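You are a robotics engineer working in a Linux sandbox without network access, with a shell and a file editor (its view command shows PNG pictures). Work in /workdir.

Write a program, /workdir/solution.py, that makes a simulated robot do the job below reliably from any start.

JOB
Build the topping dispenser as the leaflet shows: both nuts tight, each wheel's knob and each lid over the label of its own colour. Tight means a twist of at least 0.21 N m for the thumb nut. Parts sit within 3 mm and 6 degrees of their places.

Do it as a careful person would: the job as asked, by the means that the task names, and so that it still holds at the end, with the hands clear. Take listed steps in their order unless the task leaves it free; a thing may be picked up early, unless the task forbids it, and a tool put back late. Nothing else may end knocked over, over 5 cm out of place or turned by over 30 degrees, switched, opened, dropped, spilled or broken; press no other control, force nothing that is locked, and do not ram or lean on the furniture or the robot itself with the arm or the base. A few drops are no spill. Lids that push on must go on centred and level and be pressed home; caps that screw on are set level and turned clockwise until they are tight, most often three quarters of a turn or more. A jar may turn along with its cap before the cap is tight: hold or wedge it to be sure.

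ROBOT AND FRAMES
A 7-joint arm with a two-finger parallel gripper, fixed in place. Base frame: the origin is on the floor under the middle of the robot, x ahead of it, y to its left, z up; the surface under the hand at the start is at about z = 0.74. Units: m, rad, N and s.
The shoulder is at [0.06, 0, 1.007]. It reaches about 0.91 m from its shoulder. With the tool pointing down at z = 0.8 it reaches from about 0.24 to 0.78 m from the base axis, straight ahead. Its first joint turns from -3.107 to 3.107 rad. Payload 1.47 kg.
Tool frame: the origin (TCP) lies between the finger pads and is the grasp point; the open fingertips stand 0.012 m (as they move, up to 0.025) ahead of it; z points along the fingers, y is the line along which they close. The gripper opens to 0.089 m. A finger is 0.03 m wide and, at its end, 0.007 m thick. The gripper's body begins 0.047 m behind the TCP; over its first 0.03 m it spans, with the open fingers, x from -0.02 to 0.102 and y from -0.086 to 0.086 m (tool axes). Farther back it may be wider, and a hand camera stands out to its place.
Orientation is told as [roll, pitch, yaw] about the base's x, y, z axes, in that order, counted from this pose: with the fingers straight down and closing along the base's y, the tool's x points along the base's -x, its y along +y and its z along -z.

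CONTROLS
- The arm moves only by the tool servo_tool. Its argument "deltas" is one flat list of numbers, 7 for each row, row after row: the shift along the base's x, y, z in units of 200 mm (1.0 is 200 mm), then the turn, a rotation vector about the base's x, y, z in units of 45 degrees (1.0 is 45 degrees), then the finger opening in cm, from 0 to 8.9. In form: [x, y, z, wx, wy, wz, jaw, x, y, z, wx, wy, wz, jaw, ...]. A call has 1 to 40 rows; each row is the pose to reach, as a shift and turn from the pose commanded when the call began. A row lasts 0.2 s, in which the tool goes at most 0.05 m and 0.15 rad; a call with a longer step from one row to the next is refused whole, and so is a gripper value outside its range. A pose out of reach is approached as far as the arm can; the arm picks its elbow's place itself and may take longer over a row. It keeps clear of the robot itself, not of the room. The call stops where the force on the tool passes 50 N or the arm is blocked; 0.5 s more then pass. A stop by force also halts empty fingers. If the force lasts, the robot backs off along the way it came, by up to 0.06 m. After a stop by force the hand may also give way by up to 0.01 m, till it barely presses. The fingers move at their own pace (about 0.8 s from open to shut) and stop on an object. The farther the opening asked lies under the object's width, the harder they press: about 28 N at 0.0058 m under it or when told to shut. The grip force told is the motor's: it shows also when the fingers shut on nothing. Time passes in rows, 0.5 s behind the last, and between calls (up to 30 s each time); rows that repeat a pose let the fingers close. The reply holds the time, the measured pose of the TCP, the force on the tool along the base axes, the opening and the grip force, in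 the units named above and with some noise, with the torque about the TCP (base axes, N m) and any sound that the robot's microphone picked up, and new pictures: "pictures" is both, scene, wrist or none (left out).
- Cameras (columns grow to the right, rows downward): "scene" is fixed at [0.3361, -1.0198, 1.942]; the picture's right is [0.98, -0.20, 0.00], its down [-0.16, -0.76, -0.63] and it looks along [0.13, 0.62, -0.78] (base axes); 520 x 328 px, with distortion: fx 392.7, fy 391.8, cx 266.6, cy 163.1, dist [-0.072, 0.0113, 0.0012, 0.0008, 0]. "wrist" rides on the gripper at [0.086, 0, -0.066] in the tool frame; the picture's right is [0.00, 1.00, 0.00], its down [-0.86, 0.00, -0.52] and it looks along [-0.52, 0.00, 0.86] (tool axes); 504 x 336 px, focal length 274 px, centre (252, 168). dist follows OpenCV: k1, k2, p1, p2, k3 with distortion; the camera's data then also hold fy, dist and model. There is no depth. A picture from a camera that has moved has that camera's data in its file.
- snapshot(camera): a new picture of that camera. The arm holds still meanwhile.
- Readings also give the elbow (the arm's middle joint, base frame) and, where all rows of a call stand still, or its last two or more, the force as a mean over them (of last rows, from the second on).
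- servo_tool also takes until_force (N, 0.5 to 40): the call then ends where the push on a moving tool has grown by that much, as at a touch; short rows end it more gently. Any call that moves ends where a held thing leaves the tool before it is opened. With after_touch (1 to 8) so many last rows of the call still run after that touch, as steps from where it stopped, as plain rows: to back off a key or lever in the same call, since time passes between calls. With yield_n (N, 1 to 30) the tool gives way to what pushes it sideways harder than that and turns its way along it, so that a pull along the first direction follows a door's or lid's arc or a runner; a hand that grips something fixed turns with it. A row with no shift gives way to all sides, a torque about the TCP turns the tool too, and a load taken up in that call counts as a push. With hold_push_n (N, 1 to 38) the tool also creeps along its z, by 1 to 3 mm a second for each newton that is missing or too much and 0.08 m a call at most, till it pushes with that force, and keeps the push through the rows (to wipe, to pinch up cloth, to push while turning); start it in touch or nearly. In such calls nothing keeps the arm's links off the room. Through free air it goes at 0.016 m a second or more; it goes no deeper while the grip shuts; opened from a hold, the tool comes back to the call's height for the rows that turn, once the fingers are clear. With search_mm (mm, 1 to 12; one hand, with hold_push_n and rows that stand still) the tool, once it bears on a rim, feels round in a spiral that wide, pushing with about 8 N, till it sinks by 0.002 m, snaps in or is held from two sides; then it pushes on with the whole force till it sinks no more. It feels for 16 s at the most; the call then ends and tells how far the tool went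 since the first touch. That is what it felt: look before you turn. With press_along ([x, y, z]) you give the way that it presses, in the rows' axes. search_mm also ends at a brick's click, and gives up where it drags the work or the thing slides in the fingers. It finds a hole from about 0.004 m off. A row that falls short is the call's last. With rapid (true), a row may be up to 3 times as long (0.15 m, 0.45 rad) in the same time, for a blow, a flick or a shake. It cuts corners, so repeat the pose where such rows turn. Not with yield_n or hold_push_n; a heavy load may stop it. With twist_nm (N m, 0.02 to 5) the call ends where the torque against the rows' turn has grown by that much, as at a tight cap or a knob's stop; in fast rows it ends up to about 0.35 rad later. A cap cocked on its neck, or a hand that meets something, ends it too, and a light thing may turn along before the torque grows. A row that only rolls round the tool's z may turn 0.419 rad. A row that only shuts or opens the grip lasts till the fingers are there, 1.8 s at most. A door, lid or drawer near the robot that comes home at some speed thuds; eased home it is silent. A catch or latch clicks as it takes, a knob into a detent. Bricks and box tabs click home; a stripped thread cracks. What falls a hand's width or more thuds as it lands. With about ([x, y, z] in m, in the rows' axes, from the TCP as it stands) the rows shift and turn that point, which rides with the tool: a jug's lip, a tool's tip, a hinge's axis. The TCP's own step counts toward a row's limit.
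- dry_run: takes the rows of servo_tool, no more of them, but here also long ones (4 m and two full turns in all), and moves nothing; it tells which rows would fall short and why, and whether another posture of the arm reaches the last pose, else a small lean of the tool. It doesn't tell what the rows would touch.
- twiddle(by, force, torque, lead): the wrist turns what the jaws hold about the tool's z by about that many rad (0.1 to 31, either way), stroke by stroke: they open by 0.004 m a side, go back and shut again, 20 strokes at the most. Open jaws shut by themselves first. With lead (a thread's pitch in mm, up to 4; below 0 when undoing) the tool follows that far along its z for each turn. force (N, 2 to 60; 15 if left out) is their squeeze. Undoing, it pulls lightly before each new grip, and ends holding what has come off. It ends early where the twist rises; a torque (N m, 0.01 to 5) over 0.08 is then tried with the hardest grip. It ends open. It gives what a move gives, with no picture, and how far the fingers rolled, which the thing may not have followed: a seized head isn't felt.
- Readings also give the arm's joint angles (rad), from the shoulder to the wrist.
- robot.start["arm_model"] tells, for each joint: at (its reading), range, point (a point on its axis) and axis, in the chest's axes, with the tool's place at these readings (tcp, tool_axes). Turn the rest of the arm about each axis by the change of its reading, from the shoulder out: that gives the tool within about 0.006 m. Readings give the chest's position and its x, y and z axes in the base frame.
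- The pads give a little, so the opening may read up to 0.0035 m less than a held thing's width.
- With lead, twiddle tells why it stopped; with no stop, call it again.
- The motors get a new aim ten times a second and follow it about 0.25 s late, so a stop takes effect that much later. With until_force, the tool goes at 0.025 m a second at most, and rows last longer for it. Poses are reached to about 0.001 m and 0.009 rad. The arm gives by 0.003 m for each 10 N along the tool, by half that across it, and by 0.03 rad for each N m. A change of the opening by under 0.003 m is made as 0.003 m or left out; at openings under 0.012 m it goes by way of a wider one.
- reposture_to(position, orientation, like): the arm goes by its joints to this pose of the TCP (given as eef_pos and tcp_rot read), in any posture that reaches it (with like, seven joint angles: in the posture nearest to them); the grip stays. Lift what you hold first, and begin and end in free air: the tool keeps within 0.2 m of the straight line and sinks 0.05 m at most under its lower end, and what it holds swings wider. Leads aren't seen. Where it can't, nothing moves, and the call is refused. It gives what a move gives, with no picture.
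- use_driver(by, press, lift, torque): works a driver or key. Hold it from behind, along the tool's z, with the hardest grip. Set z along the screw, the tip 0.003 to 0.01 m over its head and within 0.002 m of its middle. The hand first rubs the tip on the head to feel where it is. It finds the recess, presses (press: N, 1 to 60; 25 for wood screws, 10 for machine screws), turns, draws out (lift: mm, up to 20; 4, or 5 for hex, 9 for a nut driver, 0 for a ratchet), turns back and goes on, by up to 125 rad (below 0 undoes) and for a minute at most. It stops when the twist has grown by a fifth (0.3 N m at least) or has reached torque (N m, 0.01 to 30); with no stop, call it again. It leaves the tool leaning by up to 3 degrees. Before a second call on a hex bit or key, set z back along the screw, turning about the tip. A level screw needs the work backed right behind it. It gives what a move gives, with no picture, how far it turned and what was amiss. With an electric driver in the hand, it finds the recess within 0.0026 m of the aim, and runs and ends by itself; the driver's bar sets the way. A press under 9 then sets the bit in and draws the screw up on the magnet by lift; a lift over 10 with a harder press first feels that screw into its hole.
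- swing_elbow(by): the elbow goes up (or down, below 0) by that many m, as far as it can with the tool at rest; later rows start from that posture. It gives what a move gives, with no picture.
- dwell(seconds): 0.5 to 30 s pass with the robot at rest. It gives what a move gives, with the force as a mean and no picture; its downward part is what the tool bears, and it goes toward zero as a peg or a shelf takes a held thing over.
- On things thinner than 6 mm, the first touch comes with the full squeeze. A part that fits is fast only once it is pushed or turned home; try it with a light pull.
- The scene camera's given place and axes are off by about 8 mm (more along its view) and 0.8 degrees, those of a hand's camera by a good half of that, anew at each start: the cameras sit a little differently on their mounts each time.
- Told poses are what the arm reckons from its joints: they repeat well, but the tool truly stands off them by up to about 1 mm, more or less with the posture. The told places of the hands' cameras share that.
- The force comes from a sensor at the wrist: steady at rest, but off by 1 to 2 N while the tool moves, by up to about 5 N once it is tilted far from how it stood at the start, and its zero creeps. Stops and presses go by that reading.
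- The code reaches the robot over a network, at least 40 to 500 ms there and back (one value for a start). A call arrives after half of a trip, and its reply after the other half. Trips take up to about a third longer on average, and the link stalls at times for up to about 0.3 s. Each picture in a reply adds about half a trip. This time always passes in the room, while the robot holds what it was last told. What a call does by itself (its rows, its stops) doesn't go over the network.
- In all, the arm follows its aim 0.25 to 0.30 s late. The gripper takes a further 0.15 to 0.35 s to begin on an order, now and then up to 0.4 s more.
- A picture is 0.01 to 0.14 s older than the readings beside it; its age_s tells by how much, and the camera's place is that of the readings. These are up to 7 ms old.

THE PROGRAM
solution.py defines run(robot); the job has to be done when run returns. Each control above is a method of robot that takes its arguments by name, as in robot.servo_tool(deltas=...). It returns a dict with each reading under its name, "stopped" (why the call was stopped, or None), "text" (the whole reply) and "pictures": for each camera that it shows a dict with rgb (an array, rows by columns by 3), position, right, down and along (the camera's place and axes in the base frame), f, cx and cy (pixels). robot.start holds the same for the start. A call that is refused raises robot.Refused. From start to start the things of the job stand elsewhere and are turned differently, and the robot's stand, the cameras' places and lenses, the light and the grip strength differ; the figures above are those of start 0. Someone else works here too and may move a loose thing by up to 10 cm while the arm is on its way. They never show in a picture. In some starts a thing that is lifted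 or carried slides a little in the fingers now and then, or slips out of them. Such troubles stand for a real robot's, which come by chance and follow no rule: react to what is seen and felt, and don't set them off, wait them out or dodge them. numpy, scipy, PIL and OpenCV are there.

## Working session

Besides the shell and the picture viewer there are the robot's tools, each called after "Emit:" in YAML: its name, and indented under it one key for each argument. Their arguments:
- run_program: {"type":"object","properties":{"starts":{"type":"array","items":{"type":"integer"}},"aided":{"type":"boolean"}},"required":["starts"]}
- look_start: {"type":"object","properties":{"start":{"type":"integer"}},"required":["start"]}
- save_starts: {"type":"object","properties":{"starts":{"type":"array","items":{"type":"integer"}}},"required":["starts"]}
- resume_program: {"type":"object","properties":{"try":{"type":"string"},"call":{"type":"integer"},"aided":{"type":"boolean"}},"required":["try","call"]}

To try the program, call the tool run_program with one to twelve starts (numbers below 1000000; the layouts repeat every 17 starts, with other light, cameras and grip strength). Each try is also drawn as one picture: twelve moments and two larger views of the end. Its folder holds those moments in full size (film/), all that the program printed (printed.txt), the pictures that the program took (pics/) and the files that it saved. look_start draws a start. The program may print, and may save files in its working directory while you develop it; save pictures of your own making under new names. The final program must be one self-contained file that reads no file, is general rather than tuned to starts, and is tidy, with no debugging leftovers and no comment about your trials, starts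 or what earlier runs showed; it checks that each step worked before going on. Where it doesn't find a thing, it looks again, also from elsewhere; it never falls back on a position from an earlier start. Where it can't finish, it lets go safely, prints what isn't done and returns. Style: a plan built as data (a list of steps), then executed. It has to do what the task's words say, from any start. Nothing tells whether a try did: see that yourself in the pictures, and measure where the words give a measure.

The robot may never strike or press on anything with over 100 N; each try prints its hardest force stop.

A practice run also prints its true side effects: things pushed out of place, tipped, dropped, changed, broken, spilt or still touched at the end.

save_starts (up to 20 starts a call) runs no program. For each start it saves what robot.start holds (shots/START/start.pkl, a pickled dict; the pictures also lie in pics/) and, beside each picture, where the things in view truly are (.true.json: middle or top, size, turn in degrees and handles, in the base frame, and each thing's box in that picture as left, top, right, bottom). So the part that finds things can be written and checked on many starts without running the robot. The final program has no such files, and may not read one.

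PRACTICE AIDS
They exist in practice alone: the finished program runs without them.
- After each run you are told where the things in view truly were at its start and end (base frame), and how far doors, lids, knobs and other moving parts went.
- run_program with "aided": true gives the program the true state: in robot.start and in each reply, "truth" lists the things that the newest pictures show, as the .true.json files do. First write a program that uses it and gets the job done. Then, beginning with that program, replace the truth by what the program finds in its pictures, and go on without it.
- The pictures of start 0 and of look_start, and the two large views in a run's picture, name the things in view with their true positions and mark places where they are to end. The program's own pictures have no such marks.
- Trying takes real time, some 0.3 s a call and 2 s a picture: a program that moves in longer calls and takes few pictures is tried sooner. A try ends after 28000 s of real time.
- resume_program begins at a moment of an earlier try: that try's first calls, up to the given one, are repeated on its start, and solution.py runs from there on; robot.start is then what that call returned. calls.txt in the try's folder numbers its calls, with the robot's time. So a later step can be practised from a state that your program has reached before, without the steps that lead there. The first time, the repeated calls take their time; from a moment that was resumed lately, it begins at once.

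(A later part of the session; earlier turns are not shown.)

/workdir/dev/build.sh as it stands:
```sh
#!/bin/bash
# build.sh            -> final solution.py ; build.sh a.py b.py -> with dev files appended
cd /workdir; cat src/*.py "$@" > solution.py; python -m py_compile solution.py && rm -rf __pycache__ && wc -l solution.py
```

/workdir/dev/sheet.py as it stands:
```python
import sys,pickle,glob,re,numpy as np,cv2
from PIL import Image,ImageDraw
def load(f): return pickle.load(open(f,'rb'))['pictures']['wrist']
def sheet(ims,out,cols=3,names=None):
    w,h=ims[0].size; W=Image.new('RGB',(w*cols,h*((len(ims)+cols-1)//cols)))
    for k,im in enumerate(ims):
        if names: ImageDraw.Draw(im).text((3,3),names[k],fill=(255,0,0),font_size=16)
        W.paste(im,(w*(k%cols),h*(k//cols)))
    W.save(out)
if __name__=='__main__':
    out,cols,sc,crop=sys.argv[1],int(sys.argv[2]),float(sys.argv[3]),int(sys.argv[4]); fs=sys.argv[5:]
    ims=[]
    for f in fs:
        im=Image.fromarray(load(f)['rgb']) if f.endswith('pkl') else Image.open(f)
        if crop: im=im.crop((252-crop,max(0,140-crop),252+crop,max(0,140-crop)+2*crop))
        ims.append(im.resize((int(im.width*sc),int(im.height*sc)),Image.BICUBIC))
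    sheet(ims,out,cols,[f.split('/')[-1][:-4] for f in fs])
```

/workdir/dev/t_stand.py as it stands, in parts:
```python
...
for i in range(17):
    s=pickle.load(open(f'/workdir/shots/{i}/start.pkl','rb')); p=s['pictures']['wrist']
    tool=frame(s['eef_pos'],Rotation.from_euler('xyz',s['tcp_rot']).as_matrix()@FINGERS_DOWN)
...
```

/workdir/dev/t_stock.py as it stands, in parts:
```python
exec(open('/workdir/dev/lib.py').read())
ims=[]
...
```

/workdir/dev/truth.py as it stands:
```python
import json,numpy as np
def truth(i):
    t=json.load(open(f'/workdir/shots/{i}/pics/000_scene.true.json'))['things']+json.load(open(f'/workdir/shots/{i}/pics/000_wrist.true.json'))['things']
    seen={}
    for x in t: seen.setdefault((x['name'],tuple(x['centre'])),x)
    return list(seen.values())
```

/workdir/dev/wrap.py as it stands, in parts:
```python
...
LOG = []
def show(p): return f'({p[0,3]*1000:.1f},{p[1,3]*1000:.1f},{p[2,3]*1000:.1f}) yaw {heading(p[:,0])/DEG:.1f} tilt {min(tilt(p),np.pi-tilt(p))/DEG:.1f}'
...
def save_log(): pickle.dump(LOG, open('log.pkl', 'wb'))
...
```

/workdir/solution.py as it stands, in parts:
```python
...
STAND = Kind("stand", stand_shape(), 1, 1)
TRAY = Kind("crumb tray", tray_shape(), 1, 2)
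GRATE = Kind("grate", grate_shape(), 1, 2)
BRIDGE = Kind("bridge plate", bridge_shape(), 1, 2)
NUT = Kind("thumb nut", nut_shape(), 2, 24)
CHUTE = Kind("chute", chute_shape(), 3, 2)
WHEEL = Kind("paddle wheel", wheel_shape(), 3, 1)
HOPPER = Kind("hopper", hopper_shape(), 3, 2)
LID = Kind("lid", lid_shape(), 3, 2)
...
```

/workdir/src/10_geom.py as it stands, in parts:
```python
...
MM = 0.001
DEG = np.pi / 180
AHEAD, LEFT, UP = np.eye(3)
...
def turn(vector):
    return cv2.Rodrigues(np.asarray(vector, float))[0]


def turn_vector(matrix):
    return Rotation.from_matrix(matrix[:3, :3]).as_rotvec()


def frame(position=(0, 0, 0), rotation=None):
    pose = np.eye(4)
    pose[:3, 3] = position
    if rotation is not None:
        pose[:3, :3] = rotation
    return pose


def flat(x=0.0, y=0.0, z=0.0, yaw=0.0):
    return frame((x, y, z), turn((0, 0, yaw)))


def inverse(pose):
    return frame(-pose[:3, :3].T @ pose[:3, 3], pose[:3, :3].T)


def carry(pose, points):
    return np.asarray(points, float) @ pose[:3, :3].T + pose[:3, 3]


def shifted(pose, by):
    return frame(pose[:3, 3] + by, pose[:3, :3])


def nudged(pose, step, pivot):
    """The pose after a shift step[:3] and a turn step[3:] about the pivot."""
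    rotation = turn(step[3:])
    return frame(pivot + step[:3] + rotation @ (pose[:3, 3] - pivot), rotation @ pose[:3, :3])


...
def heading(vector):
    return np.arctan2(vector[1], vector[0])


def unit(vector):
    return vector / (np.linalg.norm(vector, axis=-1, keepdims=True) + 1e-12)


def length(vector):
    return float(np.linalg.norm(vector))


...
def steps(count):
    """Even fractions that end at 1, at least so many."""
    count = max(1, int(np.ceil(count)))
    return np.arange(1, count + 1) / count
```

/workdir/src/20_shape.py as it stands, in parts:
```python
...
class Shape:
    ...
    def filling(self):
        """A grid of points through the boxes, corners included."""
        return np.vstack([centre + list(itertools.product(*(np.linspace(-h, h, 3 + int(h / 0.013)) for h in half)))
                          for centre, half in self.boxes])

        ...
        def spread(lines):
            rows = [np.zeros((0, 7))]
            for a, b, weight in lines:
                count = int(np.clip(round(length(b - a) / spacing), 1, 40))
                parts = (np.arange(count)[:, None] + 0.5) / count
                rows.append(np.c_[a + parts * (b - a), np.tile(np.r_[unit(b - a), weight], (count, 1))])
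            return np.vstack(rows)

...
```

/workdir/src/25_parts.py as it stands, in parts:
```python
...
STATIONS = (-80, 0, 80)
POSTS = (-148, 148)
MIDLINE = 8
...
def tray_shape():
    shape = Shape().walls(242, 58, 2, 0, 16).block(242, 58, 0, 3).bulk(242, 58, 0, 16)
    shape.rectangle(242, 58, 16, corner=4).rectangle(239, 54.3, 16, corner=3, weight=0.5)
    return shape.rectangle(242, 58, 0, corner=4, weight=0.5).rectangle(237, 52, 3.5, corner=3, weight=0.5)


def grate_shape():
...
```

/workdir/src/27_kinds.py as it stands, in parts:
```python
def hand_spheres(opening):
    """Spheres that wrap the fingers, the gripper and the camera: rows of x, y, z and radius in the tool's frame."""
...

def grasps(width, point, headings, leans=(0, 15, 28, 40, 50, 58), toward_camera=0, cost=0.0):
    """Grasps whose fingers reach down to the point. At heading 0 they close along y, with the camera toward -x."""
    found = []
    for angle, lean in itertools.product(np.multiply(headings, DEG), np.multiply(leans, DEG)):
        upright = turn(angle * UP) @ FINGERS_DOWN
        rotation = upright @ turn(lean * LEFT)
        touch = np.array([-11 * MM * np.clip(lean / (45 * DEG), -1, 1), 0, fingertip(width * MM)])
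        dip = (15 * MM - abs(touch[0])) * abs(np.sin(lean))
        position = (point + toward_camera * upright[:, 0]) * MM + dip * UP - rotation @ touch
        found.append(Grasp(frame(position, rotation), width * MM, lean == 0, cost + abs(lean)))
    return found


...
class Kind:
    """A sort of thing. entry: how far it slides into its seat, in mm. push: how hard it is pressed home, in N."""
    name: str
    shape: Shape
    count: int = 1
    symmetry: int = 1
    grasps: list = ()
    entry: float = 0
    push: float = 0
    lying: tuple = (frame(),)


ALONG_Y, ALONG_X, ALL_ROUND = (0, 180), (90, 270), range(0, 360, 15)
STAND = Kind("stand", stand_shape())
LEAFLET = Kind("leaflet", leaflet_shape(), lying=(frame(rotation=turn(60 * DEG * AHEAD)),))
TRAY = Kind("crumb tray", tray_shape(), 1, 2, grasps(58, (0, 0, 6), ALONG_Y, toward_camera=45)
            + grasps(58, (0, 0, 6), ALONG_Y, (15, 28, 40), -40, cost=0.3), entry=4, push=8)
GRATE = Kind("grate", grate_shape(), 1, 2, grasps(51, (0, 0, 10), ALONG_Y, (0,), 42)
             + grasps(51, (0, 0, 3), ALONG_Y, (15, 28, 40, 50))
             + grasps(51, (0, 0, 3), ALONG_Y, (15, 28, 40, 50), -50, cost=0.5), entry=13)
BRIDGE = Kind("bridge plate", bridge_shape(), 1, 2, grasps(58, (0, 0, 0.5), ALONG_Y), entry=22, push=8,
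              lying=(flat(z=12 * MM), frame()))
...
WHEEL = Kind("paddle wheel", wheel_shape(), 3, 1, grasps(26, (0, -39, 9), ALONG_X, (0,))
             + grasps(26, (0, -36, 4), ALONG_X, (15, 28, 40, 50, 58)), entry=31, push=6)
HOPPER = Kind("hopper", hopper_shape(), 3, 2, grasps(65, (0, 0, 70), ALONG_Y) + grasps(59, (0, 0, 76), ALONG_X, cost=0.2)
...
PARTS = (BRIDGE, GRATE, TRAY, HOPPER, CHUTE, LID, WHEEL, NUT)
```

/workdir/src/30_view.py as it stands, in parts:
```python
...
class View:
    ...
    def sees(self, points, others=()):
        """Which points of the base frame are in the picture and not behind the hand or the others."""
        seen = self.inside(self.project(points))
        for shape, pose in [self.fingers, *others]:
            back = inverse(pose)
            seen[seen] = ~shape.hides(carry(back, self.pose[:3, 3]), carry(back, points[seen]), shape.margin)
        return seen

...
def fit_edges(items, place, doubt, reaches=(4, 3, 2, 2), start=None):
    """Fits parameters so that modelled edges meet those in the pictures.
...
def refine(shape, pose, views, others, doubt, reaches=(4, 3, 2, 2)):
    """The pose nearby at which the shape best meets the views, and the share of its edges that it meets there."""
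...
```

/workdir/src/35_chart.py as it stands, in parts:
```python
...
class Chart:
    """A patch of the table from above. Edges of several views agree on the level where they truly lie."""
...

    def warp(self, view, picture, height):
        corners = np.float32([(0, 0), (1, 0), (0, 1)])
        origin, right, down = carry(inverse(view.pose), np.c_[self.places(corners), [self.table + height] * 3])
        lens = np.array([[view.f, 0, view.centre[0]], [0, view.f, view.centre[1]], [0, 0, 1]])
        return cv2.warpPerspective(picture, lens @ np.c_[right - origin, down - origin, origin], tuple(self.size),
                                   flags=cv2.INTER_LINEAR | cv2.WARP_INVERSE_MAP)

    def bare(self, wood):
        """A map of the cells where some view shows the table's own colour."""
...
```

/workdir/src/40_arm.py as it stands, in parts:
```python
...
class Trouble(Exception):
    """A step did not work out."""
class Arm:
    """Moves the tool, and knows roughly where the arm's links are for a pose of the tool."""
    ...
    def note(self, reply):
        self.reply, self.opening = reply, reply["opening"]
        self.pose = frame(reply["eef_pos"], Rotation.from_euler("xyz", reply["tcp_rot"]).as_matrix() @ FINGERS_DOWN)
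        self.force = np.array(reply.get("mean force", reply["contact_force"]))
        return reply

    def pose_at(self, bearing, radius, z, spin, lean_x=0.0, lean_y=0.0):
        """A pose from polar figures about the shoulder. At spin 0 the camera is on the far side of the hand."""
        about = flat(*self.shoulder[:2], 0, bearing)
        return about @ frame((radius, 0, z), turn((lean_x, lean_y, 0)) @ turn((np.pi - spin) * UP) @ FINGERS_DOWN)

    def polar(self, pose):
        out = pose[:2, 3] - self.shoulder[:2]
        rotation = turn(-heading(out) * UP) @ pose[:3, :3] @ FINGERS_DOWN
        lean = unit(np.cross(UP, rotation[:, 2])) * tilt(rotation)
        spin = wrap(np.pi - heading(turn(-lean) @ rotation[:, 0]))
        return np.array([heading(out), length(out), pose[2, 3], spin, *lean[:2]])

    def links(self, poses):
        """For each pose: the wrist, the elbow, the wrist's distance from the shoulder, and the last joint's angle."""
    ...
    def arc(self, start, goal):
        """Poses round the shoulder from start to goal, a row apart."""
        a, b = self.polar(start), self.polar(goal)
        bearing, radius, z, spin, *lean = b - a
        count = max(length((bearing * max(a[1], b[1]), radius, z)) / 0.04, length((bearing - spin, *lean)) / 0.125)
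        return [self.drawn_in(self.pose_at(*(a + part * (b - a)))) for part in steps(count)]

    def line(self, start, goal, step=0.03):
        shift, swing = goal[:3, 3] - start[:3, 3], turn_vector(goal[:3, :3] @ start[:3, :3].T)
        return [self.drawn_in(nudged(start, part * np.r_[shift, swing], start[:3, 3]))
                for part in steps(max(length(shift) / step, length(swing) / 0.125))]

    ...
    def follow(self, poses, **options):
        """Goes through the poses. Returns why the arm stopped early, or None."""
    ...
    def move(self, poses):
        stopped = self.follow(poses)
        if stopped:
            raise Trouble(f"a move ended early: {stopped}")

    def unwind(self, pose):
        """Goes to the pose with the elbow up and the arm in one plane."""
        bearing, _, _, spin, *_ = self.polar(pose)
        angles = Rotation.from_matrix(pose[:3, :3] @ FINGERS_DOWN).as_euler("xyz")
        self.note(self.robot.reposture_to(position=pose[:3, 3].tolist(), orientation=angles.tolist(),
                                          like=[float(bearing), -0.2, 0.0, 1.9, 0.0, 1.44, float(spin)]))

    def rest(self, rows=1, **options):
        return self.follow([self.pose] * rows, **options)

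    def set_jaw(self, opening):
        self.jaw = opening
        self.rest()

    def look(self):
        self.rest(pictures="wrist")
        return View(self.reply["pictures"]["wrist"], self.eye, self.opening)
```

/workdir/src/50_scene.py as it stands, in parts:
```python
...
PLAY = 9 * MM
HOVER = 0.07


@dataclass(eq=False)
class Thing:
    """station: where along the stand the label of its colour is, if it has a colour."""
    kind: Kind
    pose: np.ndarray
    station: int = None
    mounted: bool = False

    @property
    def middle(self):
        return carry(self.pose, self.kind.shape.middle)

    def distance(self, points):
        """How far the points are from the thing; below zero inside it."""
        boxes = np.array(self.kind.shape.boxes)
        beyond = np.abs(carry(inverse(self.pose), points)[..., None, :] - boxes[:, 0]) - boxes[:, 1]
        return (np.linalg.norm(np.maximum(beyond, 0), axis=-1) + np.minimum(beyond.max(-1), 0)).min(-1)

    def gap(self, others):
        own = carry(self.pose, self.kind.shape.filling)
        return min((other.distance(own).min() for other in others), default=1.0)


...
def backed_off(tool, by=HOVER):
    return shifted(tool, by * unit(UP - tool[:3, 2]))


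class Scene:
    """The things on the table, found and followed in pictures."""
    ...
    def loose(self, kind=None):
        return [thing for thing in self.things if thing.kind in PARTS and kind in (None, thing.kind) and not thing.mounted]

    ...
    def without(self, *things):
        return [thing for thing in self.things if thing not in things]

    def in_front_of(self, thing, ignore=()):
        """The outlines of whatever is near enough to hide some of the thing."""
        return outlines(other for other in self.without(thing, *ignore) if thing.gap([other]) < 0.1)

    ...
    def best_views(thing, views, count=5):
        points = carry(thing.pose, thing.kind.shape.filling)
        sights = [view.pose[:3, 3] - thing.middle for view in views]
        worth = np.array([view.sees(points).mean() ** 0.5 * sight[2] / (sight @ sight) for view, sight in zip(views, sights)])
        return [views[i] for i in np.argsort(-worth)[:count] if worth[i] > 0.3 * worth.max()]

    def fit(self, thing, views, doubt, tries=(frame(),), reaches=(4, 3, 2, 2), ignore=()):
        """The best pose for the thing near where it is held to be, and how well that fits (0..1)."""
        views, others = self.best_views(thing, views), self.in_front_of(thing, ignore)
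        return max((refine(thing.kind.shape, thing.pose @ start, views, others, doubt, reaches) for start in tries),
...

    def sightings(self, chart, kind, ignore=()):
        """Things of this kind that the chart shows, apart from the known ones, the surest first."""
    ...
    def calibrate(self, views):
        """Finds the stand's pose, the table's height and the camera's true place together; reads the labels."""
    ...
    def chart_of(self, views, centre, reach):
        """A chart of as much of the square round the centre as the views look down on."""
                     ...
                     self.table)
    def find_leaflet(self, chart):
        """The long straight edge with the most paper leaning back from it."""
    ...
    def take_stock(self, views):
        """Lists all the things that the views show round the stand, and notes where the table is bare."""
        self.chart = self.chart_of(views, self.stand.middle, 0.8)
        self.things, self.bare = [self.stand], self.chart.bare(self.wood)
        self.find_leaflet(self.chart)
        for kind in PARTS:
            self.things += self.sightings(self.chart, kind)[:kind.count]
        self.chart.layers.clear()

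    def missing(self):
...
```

View /workdir/v/a.png

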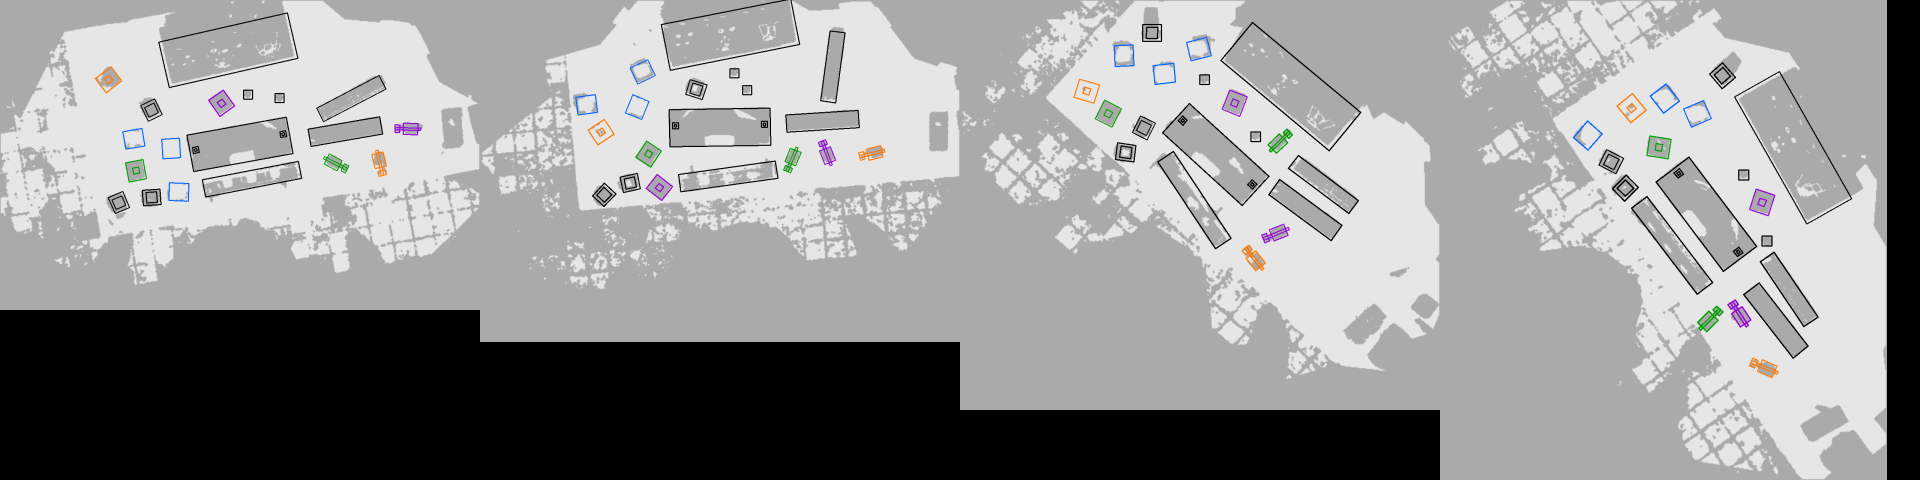

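```bash
cd /workdir && python - <<'E'
s=open('src/50_scene.py').read()
s=s.replace('''        self.things, self.bare = [self.stand], self.chart.bare(self.wood)
        self.find_leaflet(self.chart)
        for kind in PARTS:
            self.things += self.sightings(self.chart, kind)[:kind.count]
        self.chart.layers.clear()
''','''        self.things = [self.stand]
        self.find_leaflet(self.chart)
        for kind in PARTS:
            self.things += self.sightings(self.chart, kind)[:kind.count]
        self.chart.layers.clear()
        points = np.vstack([thing.points for thing in self.things if thing.kind is not LEAFLET])
        self.bare = self.chart.bare(self.wood) | self.covered(self.loose(), 6 * MM)
        self.bare &= self.chart.hull(points) & ~self.covered(self.loose(BRIDGE), REST_OVERHANG)

    def covered(self, things, margin=0.0):
        cells = np.zeros(self.chart.size[::-1], bool)
        for thing in things:
            cells |= self.chart.hull(thing.points)
        return ndimage.distance_transform_edt(~cells) * Chart.CELL <= margin
''').replace('''        own = carry(self.pose, self.kind.shape.filling)
        return min((other.distance(own).min() for other in others), default=1.0)''','''        return min((other.distance(self.points).min() for other in others), default=1.0)''').replace('''    def distance(self, points):''','''    @property
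    def points(self):
        return carry(self.pose, self.kind.shape.filling)

    def distance(self, points):''').replace('''        points = carry(thing.pose, thing.kind.shape.filling)
        sights''','''        sights''').replace("view.sees(points).mean()","view.sees(thing.points).mean()").replace("HOVER = 0.07\n","HOVER = 0.07\nREST_OVERHANG = 0.035\n")
open('src/50_scene.py','w').write(s)
s=open('src/35_chart.py').read()
s=s.replace('''    def warp(self''','''    def cells(self, points):
        return np.clip(np.round((points[..., :2] - self.low) / self.CELL), 0, self.size - 1).astype(np.int32)

    def hull(self, points):
        blank = np.zeros(self.size[::-1], np.uint8)
        return cv2.fillConvexPoly(blank, cv2.convexHull(self.cells(points)), 1) > 0

    def warp(self''')
open('src/35_chart.py','w').write(s)
s=open('src/40_arm.py').read()
s=s.replace('''    def unwind(''','''    def settle(self, goal):
        """Goes straight to the goal and corrects what is left over."""
        for _ in range(3):
            self.move(self.line(self.pose, goal) + [goal])
            if length(self.pose[:3, 3] - goal[:3, 3]) < 0.35 * MM and length(turn_vector(inverse(goal) @ self.pose)) < 0.2 * DEG:
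                break

    def feel_to(self, goal, force):
        """Goes slowly toward the goal till it meets that much force. Returns how far it stayed short."""
        way = unit(goal[:3, 3] - self.pose[:3, 3])
        self.follow(self.line(self.pose, goal, 5 * MM), until_force=force)
        return way @ (goal[:3, 3] - self.pose[:3, 3])

    def unwind(''')
open('src/40_arm.py','w').write(s)
E
cat > src/60_planner.py <<'E'
# ---------------------------------------------------------------- choosing grasps and ways

@dataclass(frozen=True)
class Seat:
    """Where a part belongs, in mm in the stand's frame, and what sort of thing carries it there."""
    kind: Kind
    on: Kind
    x: int
    z: float
    y: float = MIDLINE

    def pose(self, stand):
        return stand.pose @ flat(self.x * MM, self.y * MM, self.z * MM)

    def takes(self, thing):
        return thing.kind is self.kind and thing.station in (None, self.x)


def alike_turns(kind):
    return np.array([flat(yaw=2 * np.pi * part) for part in steps(kind.symmetry)])


class Planner:
    """Finds grasps, parking places and routes that keep the hand and the arm clear of things."""

    def __init__(self, arm, scene):
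        self.arm, self.scene = arm, scene

    def room(self, tools, opening, things, load=()):
        """For each pose of the tool, the least gap round the hand, the forearm and the load's points."""
        spheres = np.vstack([hand_spheres(opening), *(np.r_[point, 0] for point in load)])
        wrist, elbow, _, _ = self.arm.links(tools)
        forearm = wrist[:, None] + np.linspace(0, 0.7, 6)[:, None] * (elbow - wrist)[:, None]
        centres = np.hstack([spheres[:, :3] @ tools[:, :3, :3].transpose(0, 2, 1) + tools[:, None, :3, 3], forearm])
        gaps = centres[..., 2] - self.scene.table
        for thing in things:
            near = np.linalg.norm(centres - thing.middle, axis=-1) < np.ptp(thing.points, axis=0).max() * 0.8 + 0.1
            gaps[near] = np.minimum(gaps[near], thing.distance(centres[near]))
        return (gaps - np.r_[spheres[:, 3], [0.075] * 6]).min(1)

    def strain(self, tools, width, things):
        """How awkward it is to come to each of these poses from above and grip; infinite where it cannot be done."""
        _, _, stretch, spin = self.arm.links(tools)
        fine = (stretch < Arm.STRETCH) & (stretch > 0.16) & (np.abs(spin) < Arm.SPIN) & (tools[:, 2, 2] < 0.05)
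        room = np.zeros(len(tools))
        if fine.any():
            way = np.repeat(tools[None, fine], 6, 0)
            way[:, :, :3, 3] += np.reshape([0, 0.02, 0.045, HOVER, HOVER, HOVER], (6, 1, 1)) * unit(UP - tools[fine, :3, 2])
            way[4:, :, 2, 3] += [[0.06], [0.12]]
            room[fine] = self.room(way.reshape(-1, 4, 4), width + PLAY, things).reshape(6, -1).min(0)
        strain = (np.maximum(1 - room / (7 * MM), 0) + 20 * np.maximum(stretch - 0.62, 0) + 3 * np.maximum(0.3 - stretch, 0)
                  + 0.03 * np.abs(spin) + np.maximum(np.abs(spin) - 2.6, 0))
        return np.where(room > 1.5 * MM, strain, np.inf)

    def costs(self, kind, pose, things):
        """The cost of each of a kind's grasps for a part at this pose."""
        widths = np.array([grasp.width for grasp in kind.grasps])
        tools, costs = pose @ np.array([grasp.tool for grasp in kind.grasps]), np.array([grasp.cost for grasp in kind.grasps])
        for width in set(widths):
            costs[widths == width] += self.strain(tools[widths == width], width, things)
        return costs

    def seating_costs(self, seat, things):
        """The cost of ending in the seat with each grasp."""
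        turned = seat.pose(self.scene.stand) @ alike_turns(seat.kind)
        return np.array([self.strain(turned @ grasp.tool, grasp.width, things).min() if grasp.upright else np.inf
                         for grasp in seat.kind.grasps])

    def best_grasp(self, thing, onward=0.0, ignore=()):
        """The cost of the best grasp for the thing where it lies, with that of what follows, and that grasp."""
        costs = self.costs(thing.kind, thing.pose, self.scene.without(thing, *ignore)) + onward
        return costs.min(), thing.kind.grasps[costs.argmin()]

    def parking_places(self, thing, others):
        """Upright poses for the thing on bare table, the roomiest and handiest first."""
        chart = self.scene.chart
        edge = ndimage.distance_transform_edt(self.scene.bare) * Chart.CELL
        free = np.where(edge > 3 * MM, ndimage.distance_transform_edt(~self.scene.covered(others)) * Chart.CELL, 0)
        spots = chart.places(8 * np.argwhere(free[::8, ::8] > 0.025)[:, ::-1])
        poses = np.tile([flat(z=self.scene.table, yaw=2 * np.pi * part) for part in steps(18)], (len(spots), 1, 1))
        poses[:, :2, 3] = np.repeat(spots, 18, 0)
        outline = np.unique(thing.kind.shape.filling[:, :2], axis=0)
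        cells = chart.cells(outline @ poses[:, :2, :2].transpose(0, 2, 1) + poses[:, None, :2, 3])
        gap = free[cells[..., 1], cells[..., 0]].min(1)
        radius, way = (np.linalg.norm(poses[:, :2, 3] - point[:2], axis=1) for point in (self.arm.shoulder, thing.middle))
        order = np.argsort(3 * np.abs(radius - 0.55) + 0.4 * way - 15 * np.minimum(gap, 0.07))
        return poses[order[gap[order] > 10 * MM]]

    def parking(self, thing, onward, future=()):
        """A grasp and a place to put the thing with it, from where it can be taken as the onward costs ask."""
        others, kind = self.scene.without(thing), thing.kind
        picks, places = self.costs(kind, thing.pose, others), self.parking_places(thing, others)
        useful = [i for i in np.argsort(picks)[:6] if np.isfinite(picks[i])]
        for first in range(0, len(places) if useful else 0, 150):
            batch = places[first:first + 150]
            costs = np.array([picks[i] + self.strain(batch @ kind.grasps[i].tool, kind.grasps[i].width, others) for i in useful])
            fine = np.isfinite(costs).any(0)
            costs[:, fine] += np.min([grasp.cost + later + self.strain(batch[fine] @ grasp.tool, grasp.width, [*others, *future])
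                                      for grasp, later in zip(kind.grasps, onward) if np.isfinite(later)], axis=0)
            which, where = np.unravel_index(costs.argmin(), costs.shape)
            if np.isfinite(costs[which, where]):
                return kind.grasps[useful[which]], batch[where]
        return None

    def route(self, goal, things, load=()):
        """Up, across and down to the goal, no higher than the things on the way ask for."""
        start, opening = self.arm.pose, max(self.arm.opening, self.arm.jaw)
        lowest = max(start[2, 3], goal[2, 3])
        if length((goal - start)[:2, 3]) > 0.03 or length(turn_vector(inverse(start) @ goal)) > 10 * DEG:
            hang = max([0.03] + [-(pose[2, :3] @ point) for point in load for pose in (start, goal)])
            lowest = max(lowest, self.scene.table + 0.115 + hang)
        for height in lowest + np.arange(0, 0.32, 0.02):
            up, over = (shifted(pose, (height - pose[2, 3]) * UP) for pose in (start, goal))
            across = self.arm.arc(up, over)
            if self.room(np.array(across), opening, things, load).min() > 0.022:
                break
        rise, fall = self.arm.line(start, up, 0.04), self.arm.line(over, goal, 0.04)
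        return ((rise + rise[-1:] if height > start[2, 3] + MM else []) + across
                + (across[-1:] + fall if height > goal[2, 3] + MM else []))


E
cat > src/70_job.py <<'E'
# ---------------------------------------------------------------- the job

class Job:
    def __init__(self, robot):
        self.arm, self.scene = Arm(robot), Scene()
        self.planner = Planner(self.arm, self.scene)
        self.held, self.grasp, self.in_hand = None, None, None

    # ---- moving and looking

    def go(self, goal):
        load = carry(self.in_hand, self.held.kind.shape.filling) if self.held else ()
        self.arm.move(self.planner.route(goal, self.scene.without(self.held), load))

    def overlook(self, bearing, way, radius=0.58):
        """A picture from high up, looking round the shoulder one way or the other."""
        pose = self.arm.pose_at(bearing, radius, self.scene.table + 0.31, way * 90 * DEG, 0, -4 * DEG)
        self.go(pose @ frame(rotation=turn(12 * DEG * LEFT)))
        return self.arm.look()

    def look_at(self, point, distance, spin, nod):
        """A picture with the point in its middle. nod turns the camera toward looking straight down."""
        rotation = self.arm.pose_at(heading(point - self.arm.shoulder), 0, 0, spin * DEG)[:3, :3] @ turn(nod * DEG * LEFT)
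        self.go(frame(point - rotation @ carry(self.arm.eye.mount, distance * unit(UP - 0.15 * LEFT)), rotation))
        return self.arm.look()

    def sweep(self, offset=0.0):
        middle = heading(self.scene.stand.middle - self.arm.shoulder)
        first = 1 if self.arm.polar(self.arm.pose)[3] > 0 else -1
        return [self.overlook(middle + way * (angle + offset) * DEG, way, 0.58 + 0.03 * way)
                for way in (first, -first) for angle in range(-66, 50, 22)]

    def get_ready(self):
        bearing, radius, z, *_ = self.arm.polar(self.arm.pose)
        height = self.scene.table + 0.34
        self.arm.move(self.arm.line(self.arm.pose, shifted(self.arm.pose, (height - z) * UP)))
        self.arm.unwind(self.arm.pose_at(bearing, radius, height, 90 * DEG))

    def find_stand(self):
        ahead = self.arm.polar(self.arm.pose)[0]
        for way, angle in itertools.product((1, -1), (-15, -40, 10, -65, 35, -90, 60)):
            self.scene.things = []
            view = self.overlook(ahead + way * angle * DEG, way, 0.5)
            for stand in self.scene.sightings(self.scene.chart_of([view], view.pose[:3, 3], 0.8), STAND)[:1]:
                stand.mounted, self.scene.stand, self.scene.things = True, stand, [stand]
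                angles = (150, 20), (80, 0), (10, 20), (-40, -10), (-90, 25), (-150, 0)
                if self.scene.calibrate([self.look_at(stand.middle, 0.27, *each) for each in angles]) > 0.7:
                    return
        raise Trouble("the stand is not to be seen")

    def find_parts(self):
        views = []
        for offset in (0, 11):
            views += self.sweep(offset)
            self.scene.take_stock(views)
            if not self.scene.missing():
                return
        raise Trouble(f"not found: {', '.join(self.scene.missing())}")

    # ---- taking and parking

    def pick(self, thing, grasp):
        self.arm.jaw = grasp.width + PLAY
        self.go(backed_off(thing.pose @ grasp.tool))
        doubt = spread(2, 1, 1, 2) if thing.kind is BRIDGE else spread(2, 0, 0, 3 * (thing.kind is not NUT))
        pose, share = self.scene.fit(thing, [self.arm.look()], doubt, reaches=(6, 4, 3, 2, 2))
        if share < 0.35:
            raise Trouble(f"the {thing.kind.name} is not where it was")
        thing.pose, tool = pose, pose @ grasp.tool
        sunk = thing.points[:, 2].max() - tool[2, 3] + 0.033
        self.arm.move(self.arm.line(self.arm.pose, backed_off(tool, sunk)))
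        if self.arm.feel_to(tool, 6) > 2.5 * MM:
            raise Trouble(f"the fingers met something over the {thing.kind.name}")
        self.arm.set_jaw(grasp.width - 10 * MM)
        if abs(self.arm.opening - grasp.width + 1.5 * MM) > 3.5 * MM:
            raise Trouble(f"the fingers did not get the {thing.kind.name}")
        self.held, self.grasp, self.in_hand = thing, grasp, inverse(self.arm.pose) @ thing.pose
        self.arm.move(self.arm.line(self.arm.pose, backed_off(self.arm.pose), 0.025))

    def let_go(self):
        self.held.pose, self.held = self.arm.pose @ self.in_hand, None
        self.arm.set_jaw(self.grasp.width + PLAY)
        self.arm.move(self.arm.line(self.arm.pose, backed_off(self.arm.pose), 0.025))

    def check_grip(self, view):
        """Measures how the part sits in the fingers."""
        pose, share = refine(self.held.kind.shape, view.tool @ self.in_hand, [view], (), spread(2, 2, 2, 2), (10, 7, 5, 3, 2, 2))
        self.held.pose, self.in_hand = pose, inverse(view.tool) @ pose

    def park(self, thing, onward, future=()):
        """Moves a thing to a place where the hand can take it as it must."""
        plan = self.planner.parking(thing, onward, future)
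        if not plan:
            raise Trouble(f"there is no way to take the {thing.kind.name}")
        grasp, place = plan
        self.pick(thing, grasp)
        self.go(backed_off(place @ inverse(self.in_hand), 0.03))
        self.check_grip(self.arm.look())
        tool = place @ inverse(self.in_hand)
        self.arm.move(self.arm.line(self.arm.pose, shifted(tool, 7 * MM * UP)))
        self.arm.feel_to(shifted(tool, -1.5 * MM * UP), 3)
        self.let_go()

    def fetch(self, seat):
        """Takes a part for the seat in hand, in a grasp that it can be mounted with."""
        for _ in range(4):
            choices = [thing for thing in self.scene.loose() if seat.takes(thing)]
            onward = self.planner.seating_costs(seat, self.scene.without(*choices))
            thing = min(choices, key=lambda each: (self.planner.best_grasp(each, onward)[0], self.planner.best_grasp(each)[0]))
            cost, grasp = self.planner.best_grasp(thing, onward)
            if np.isfinite(cost):
                return self.pick(thing, grasp)
            self.park(thing, onward)
        raise Trouble(f"there is no way to take the {seat.kind.name}")

    def bring_forward(self, seats):
        """Parks those parts elsewhere that the growing dispenser would cut off from the hand."""
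        for thing in self.scene.loose():
            last = max(i for i, seat in enumerate(seats) if seat.takes(thing))
            future = [Thing(seat.kind, seat.pose(self.scene.stand)) for seat in seats[:last]]
            fixed = self.scene.without(*self.scene.loose()) + future
            if not np.isfinite(self.planner.costs(thing.kind, thing.pose, fixed).min()):
                self.park(thing, self.planner.seating_costs(seats[last], fixed), future)

    # ---- mounting

    def check_dispenser(self, view):
        """Where the stand is, as this view shows it with all that is mounted on it."""
        built, back, pivot = self.scene.built(), inverse(view.pose), view.tool[:3, 3]
        step, share, _ = fit_edges([(view, thing.kind.shape, self.scene.in_front_of(thing)) for thing in built],
                                   lambda x: [back @ nudged(thing.pose, x, pivot) for thing in built], spread(1, 0, 0, 0.2))
        return nudged(frame(), step, pivot)

    def mount(self, seat):
        self.fetch(seat)
        thing, kind = self.held, seat.kind
        places = seat.pose(self.scene.stand) @ alike_turns(kind)
        tools = places @ inverse(self.in_hand)
        turning = np.abs(self.arm.links(tools)[3] - self.arm.polar(self.arm.pose)[3])
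        place = places[np.argmin(self.planner.strain(tools, self.grasp.width, self.scene.without(thing)) + 0.02 * turning)]
        self.go(shifted(place, (kind.entry + 25) * MM * UP) @ inverse(self.in_hand))
        view = self.arm.look()
        self.check_grip(view)
        place = self.check_dispenser(view) @ place
        tool = place @ inverse(self.in_hand)
        self.arm.settle(shifted(tool, (kind.entry + 4) * MM * UP))
        self.arm.feel_to(shifted(tool, -4 * MM * UP), 4)
        if kind is NUT:
            self.tighten()
        elif kind.push:
            self.arm.rest(4, hold_push_n=kind.push)
        self.let_go()
        thing.mounted = True
        thing.pose, share = self.scene.fit(thing, [self.arm.look()], spread(2, 3, 2, 2), reaches=(6, 4, 3, 2, 2))

    def tighten(self):
        for _ in range(3):
            reply = self.arm.note(self.arm.robot.twiddle(by=20.0, force=15.0, torque=0.3, lead=1.25))
            if "twist" in reply["text"]:
                break


E
cat > src/80_plan.py <<'E'
BASE_SEATS = [Seat(TRAY, STAND, 0, 14), Seat(GRATE, TRAY, 0, 17)]
UPPER_SEATS = [
    Seat(BRIDGE, STAND, 0, 100),
    *(Seat(NUT, STAND, x, 108) for x in POSTS),
    *(Seat(CHUTE, BRIDGE, x, 86) for x in STATIONS),
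    *(Seat(WHEEL, CHUTE, x, 114.6, y=MIDLINE - 9) for x in STATIONS),
    *(Seat(HOPPER, CHUTE, x, 138) for x in STATIONS),
    *(Seat(LID, HOPPER, x, 229) for x in STATIONS),
]


def mounting(seats):
    return [(f"mount the {seat.kind.name} at {seat.x} mm along the stand", Job.mount, seat) for seat in seats]


PLAN = [
    ("raise the arm", Job.get_ready),
    ("find the stand and read its labels", Job.find_stand),
    ("find the parts", Job.find_parts),
    *mounting(BASE_SEATS),
    ("bring forward the parts behind the stand", Job.bring_forward, UPPER_SEATS),
    *mounting(UPPER_SEATS),
]


def run(robot):
    job = Job(robot)
    for title, action, *arguments in PLAN:
        action(job, *arguments)
E
cat > dev/t_plan.py <<'E'
exec(open('/workdir/dev/lib.py').read())
from types import SimpleNamespace as NS
for i in range(17):
    arm=Arm(NS(start=pickle.load(open(f'/workdir/shots/{i}/start.pkl','rb')))); s=Scene(); pl=Planner(arm,s)
    for t in truth(i):
        k=[k for k in PARTS+(STAND,) if t['name'].endswith(k.name)][0]
        s.things.append(Thing(k,flat(*t['centre'][:2],.752 if k is BRIDGE else .74,t['yaw']*DEG),mounted=k is STAND))
        if k is STAND: s.stand=s.things[-1]
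    seats=BASE_SEATS+UPPER_SEATS; order=[x.kind for x in seats]; out=[]; t0=time.time()
    for t in s.loose():
        last=max(j for j,x in enumerate(seats) if x.takes(t)); fut=[s.stand]+[Thing(x.kind,x.pose(s.stand)) for x in seats[:last]]
        later=[o for o in s.loose() if order.index(o.kind)>order.index(t.kind)]
        on=pl.seating_costs(seats[last],fut+later); c=pl.costs(t.kind,t.pose,fut+later); r=length((t.middle-arm.shoulder)[:2])
        if not np.isfinite(on.min()): out.append(f'{t.kind.name}:NOSEAT')
        if np.isfinite((c+on).min()): continue
        if np.isfinite(c.min()): out.append(f'{t.kind.name}({r:.2f}):park {c.min():.1f}'); continue
        if np.isfinite(pl.costs(t.kind,t.pose,fut).min()): out.append(f'{t.kind.name}({r:.2f}):BLOCKED'); continue
        if np.isfinite(pl.costs(t.kind,t.pose,s.without(t)).min()): out.append(f'{t.kind.name}({r:.2f}):EARLY'); continue
        if np.isfinite(pl.costs(t.kind,t.pose,[s.stand]).min()): out.append(f'{t.kind.name}({r:.2f}):EARLY+BLOCKED'); continue
        out.append(f'{t.kind.name}({r:.2f}):UNREACH {arm.links(t.pose@np.array([g.tool for g in t.kind.grasps]))[2].min():.3f}')
    print(i,' | '.join(out),round(time.time()-t0,1))
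E
python dev/t_plan.py
```

```text
0 crumb tray:NOSEAT | crumb tray(0.60):park 0.0 | grate:NOSEAT | grate(0.70):park 0.1 | paddle wheel(0.75):park 0.5 | lid(0.58):park 0.3 | lid(0.79):park 0.5 0.6
1 crumb tray:NOSEAT | crumb tray(0.57):park 0.0 | grate:NOSEAT | grate(0.80):UNREACH 0.693 | chute(0.76):park 0.3 | lid(0.59):park 0.3 0.4
2 crumb tray:NOSEAT | crumb tray(0.69):park 0.1 | grate:NOSEAT | grate(0.77):park 0.7 | hopper(0.74):park 0.3 | lid(0.77):park 0.5 0.4
3 crumb tray:NOSEAT | crumb tray(0.54):park 0.0 | grate:NOSEAT | grate(0.64):park 0.0 | paddle wheel(0.43):park 0.0 | hopper(0.73):park 0.5 | paddle wheel(0.75):park 0.7 | lid(0.84):park 0.9 0.3
4 crumb tray:NOSEAT | crumb tray(0.72):park 0.1 | grate:NOSEAT | grate(0.76):park 0.7 | paddle wheel(0.83):UNREACH 0.665 | paddle wheel(0.70):park 0.5 0.4
5 crumb tray:NOSEAT | crumb tray(0.59):park 0.0 | grate:NOSEAT | grate(0.77):park 0.7 | hopper(0.79):park 0.7 | hopper(0.78):park 0.6 0.4
6 crumb tray:NOSEAT | crumb tray(0.47):park 0.0 | grate:NOSEAT | grate(0.60):park 0.0 | hopper(0.74):park 0.5 | lid(0.53):park 0.3 0.6
7 crumb tray:NOSEAT | crumb tray(0.59):park 0.0 | grate:NOSEAT | grate(0.76):park 0.5 | hopper(0.76):park 0.4 | lid(0.75):park 0.7 | lid(0.84):park 1.2 | lid(0.70):EARLY 0.4
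8 crumb tray:NOSEAT | crumb tray(0.65):park 0.0 | grate:NOSEAT | grate(0.75):park 0.5 | chute(0.72):park 0.3 0.4
9 crumb tray:NOSEAT | crumb tray(0.55):park 0.0 | grate:NOSEAT | grate(0.69):park 0.1 | hopper(0.86):park 1.8 | lid(0.78):park 0.5 | chute(0.55):park 0.4 | lid(0.73):park 0.6 0.3
10 crumb tray:NOSEAT | crumb tray(0.57):park 0.0 | grate:NOSEAT | grate(0.66):park 0.0 | chute(0.82):BLOCKED | hopper(0.75):park 0.5 | lid(0.66):EARLY | hopper(0.79):EARLY | paddle wheel(0.64):park 0.0 0.4
11 crumb tray:NOSEAT | crumb tray(0.55):park 0.0 | grate:NOSEAT | grate(0.63):park 0.0 | hopper(0.80):park 0.8 | hopper(0.72):park 0.3 | lid(0.86):park 1.0 0.3
12 crumb tray:NOSEAT | crumb tray(0.39):park 0.0 | grate:NOSEAT | grate(0.59):park 0.0 | hopper(0.81):park 1.4 | hopper(0.76):park 0.5 | paddle wheel(0.23):park 1.2 0.4
13 crumb tray:NOSEAT | crumb tray(0.59):park 0.0 | grate:NOSEAT | grate(0.63):park 0.0 | chute(0.82):park 0.9 | lid(0.64):park 0.4 0.4
14 crumb tray:NOSEAT | crumb tray(0.60):park 0.0 | grate:NOSEAT | grate(0.76):park 0.7 | hopper(0.87):park 1.4 | lid(0.67):EARLY | hopper(0.73):park 0.5 | lid(0.80):park 0.6 0.4
15 crumb tray:NOSEAT | crumb tray(0.43):park 0.0 | grate:NOSEAT | grate(0.52):park 0.0 | hopper(0.77):park 0.5 0.4
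16 crumb tray:NOSEAT | crumb tray(0.63):park 0.0 | grate:NOSEAT | grate(0.74):park 0.7 | hopper(0.86):park 1.3 0.4
```

```bash
cd /workdir && python - <<'E'
s=open('src/27_kinds.py').read()
a=s.index('TRAY = Kind'); b=s.index('BRIDGE = Kind')
s=s[:a]+'''TRAY = Kind("crumb tray", tray_shape(), 1, 2,
            grasps(58, (0, 0, 6), ALONG_Y) + grasps(58, (0, 0, 6), ALONG_Y, toward_camera=-25, cost=0.4), entry=4, push=8)
GRATE = Kind("grate", grate_shape(), 1, 2, grasps(51, (0, 0, 10), ALONG_Y, (0,)) + grasps(51, (0, 0, 3), ALONG_Y, LEANS)
             + grasps(51, (0, 0, 3), ALONG_Y, LEANS, -40, cost=0.5), entry=13, drop=5)
'''+s[b:]
s=s.replace("ALONG_Y, ALONG_X, ALL_ROUND = (0, 180), (90, 270), range(0, 360, 15)\n","").replace('''def grasps(width, point, headings, leans=(0, 15, 28, 40, 50, 58),''','''ALONG_Y, ALONG_X, ALL_ROUND = (0, 180), (90, 270), range(0, 360, 15)
LEANS = (15, 28, 40, 50, 58)


def grasps(width, point, headings, leans=(0, *LEANS),''').replace("ALONG_X, (15, 28, 40, 50, 58))","ALONG_X, LEANS)")
s=s.replace("    push: float = 0\n","    push: float = 0\n    drop: float = 0\n")
open('src/27_kinds.py','w').write(s)
s=open('src/60_planner.py').read()
s=s.replace("turned = seat.pose(self.scene.stand) @ alike_turns(seat.kind)","turned = seat.releases(self.scene.stand)")
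s=s.replace('''    def takes(self''','''    def releases(self, stand):
        """The poses in which the part may be let go."""
        return self.pose(stand) @ np.array([flat(z=self.kind.drop * MM, yaw=2 * np.pi * part) for part in steps(self.kind.symmetry)])

    def takes(self''').replace('''def alike_turns(kind):
    return np.array([flat(yaw=2 * np.pi * part) for part in steps(kind.symmetry)])


''','')
open('src/60_planner.py','w').write(s)
s=open('src/70_job.py').read()
s=s.replace("seat.pose(self.scene.stand) @ alike_turns(kind)","seat.releases(self.scene.stand)").replace("self.arm.feel_to(shifted(tool, -4 * MM * UP), 4)","self.arm.feel_to(shifted(tool, (0 if kind.drop else -4) * MM * UP), 4)")
open('src/70_job.py','w').write(s)
E
cat > dev/trace.py <<'E'


# ---- dev tracing
import functools
NOTE = open('note.txt', 'w')
def note(*a):
    print(f'[{REC.n}]', *a, file=NOTE, flush=True)
def delta(a, b):
    d = inverse(a) @ b
    return f'{np.round(d[:3,3]*1000,1)} {np.round(turn_vector(d)/DEG,1)}'
def hook(cls, name, after=None, before=None):
    if not hasattr(cls, name): return
    f = getattr(cls, name)
    @functools.wraps(f)
    def g(self, *a, **k):
        st = before(self, *a, **k) if before else None
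        r = f(self, *a, **k)
        if after: after(self, r, st, *a, **k)
        return r
    setattr(cls, name, g)
    for i, p in enumerate(PLAN):
        if p[1] is f: PLAN[i] = (p[0], g, *p[2:])
def extra(reply):
    skip = ('time_s', 'eef_pos', 'tcp_rot', 'joint angles', 'elbow', 'chest', 'gripper_force')
    return ' | '.join(l for l in reply['text'].split('\n') if not l.startswith(skip))
KINDS = {k.name: k for k in PARTS + (STAND, LEAFLET)}
SHAPES = {id(k.shape): n for n, k in KINDS.items()}
_init = Trouble.__init__
def _t(self, *a): _init(self, *a); note('TROUBLE', *a)
Trouble.__init__ = _t
hook(View, '__init__', lambda s, r, st, *a: setattr(s, 'n', REC.n))
def rec_fit(view, things, tag): LOG.append(dict(name='fit', n=view.n, dt=0, tag=tag, error=view.eye.error, items=[(t.kind.name, p) for t, p in things]))
def _fit(s, r, st, thing, views, *a, **k):
    if len(views) <= 2 and len(a) < 2:
        note('  fit', thing.kind.name, delta(thing.pose, r[0]), round(r[1], 2), '| in stand', show(inverse(s.stand.pose) @ r[0]) if s.stand else '')
        rec_fit(views[-1], [(thing, r[0])], 'fit')
hook(Scene, 'fit', _fit)
hook(Scene, 'calibrate', lambda s, r, st, v: note('cal', round(r, 2), delta(frame(), v[0].eye.error), show(s.stand.pose)))
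hook(Scene, 'take_stock', lambda s, r, st, *v: note('stock missing', s.missing(), 'leaflet' * any(t.kind is LEAFLET for t in s.things)))
hook(Job, 'check_grip', lambda s, r, st, v: (note('  grip', delta(st, s.in_hand), r), rec_fit(v, [(s.held, s.held.pose)], 'grip')), lambda s, v: s.in_hand)
hook(Job, 'check_dispenser', lambda s, r, st, v, *a: (note('  disp', delta(v.tool, r @ v.tool)), rec_fit(v, [(t, r @ t.pose) for t in s.scene.built()], 'disp')))
hook(Job, 'pick', lambda s, r, st, t, g: note('  picked', s.arm.opening, s.arm.force, s.arm.reply['joint angles']), lambda s, t, g: note(' pick', t.kind.name, show(t.pose), 'cost', round(g.cost, 2), 'w', g.width, 'polar', s.arm.polar(t.pose @ g.tool)))
hook(Job, 'park', None, lambda s, t, *a: note(' PARK', t.kind.name))
def save_state(s):
    sc = s.scene
    LOG.append(dict(name='state', n=REC.n, dt=0, mount=s.arm.eye.mount, error=s.arm.eye.error, things=[(t.kind.name, t.pose, t.station, t.mounted) for t in sc.things],
                    attrs={k: getattr(sc, k) for k in ('table', 'grey', 'wood', 'labels')}, bare=np.packbits(sc.bare), chart=(sc.chart.low, sc.chart.size), jaw=s.arm.jaw))
    save_log()
hook(Job, 'mount', None, lambda s, seat: (note('MOUNT', seat.kind.name, seat.x, 't', s.arm.reply['time_s']), save_state(s)))
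hook(Arm, 'settle', lambda s, r, st, g: note('  settle', REC.n - st, delta(g, s.pose)), lambda s, g: REC.n)
hook(Arm, 'feel_to', lambda s, r, st, g, f: note('  feel short', round(r * 1000, 1), delta(g, s.pose), extra(s.reply)))
hook(Arm, 'rest', lambda s, r, st, *a, **k: 'hold_push_n' in k and note('  push', k, delta(st, s.pose), extra(s.reply)), lambda s, *a, **k: s.pose)
hook(Arm, 'note', lambda s, r, st, reply: (LOG[-1]['name'] == 'twiddle' or 'sound' in reply['text'] or 'reach' in reply['text']) and note('  !!', LOG[-1]['name'], reply['time_s'], reply['eef_pos'], extra(reply)))
E
dev/build.sh dev/wrap.py dev/trace.py
```

```text
1350 solution.py
```

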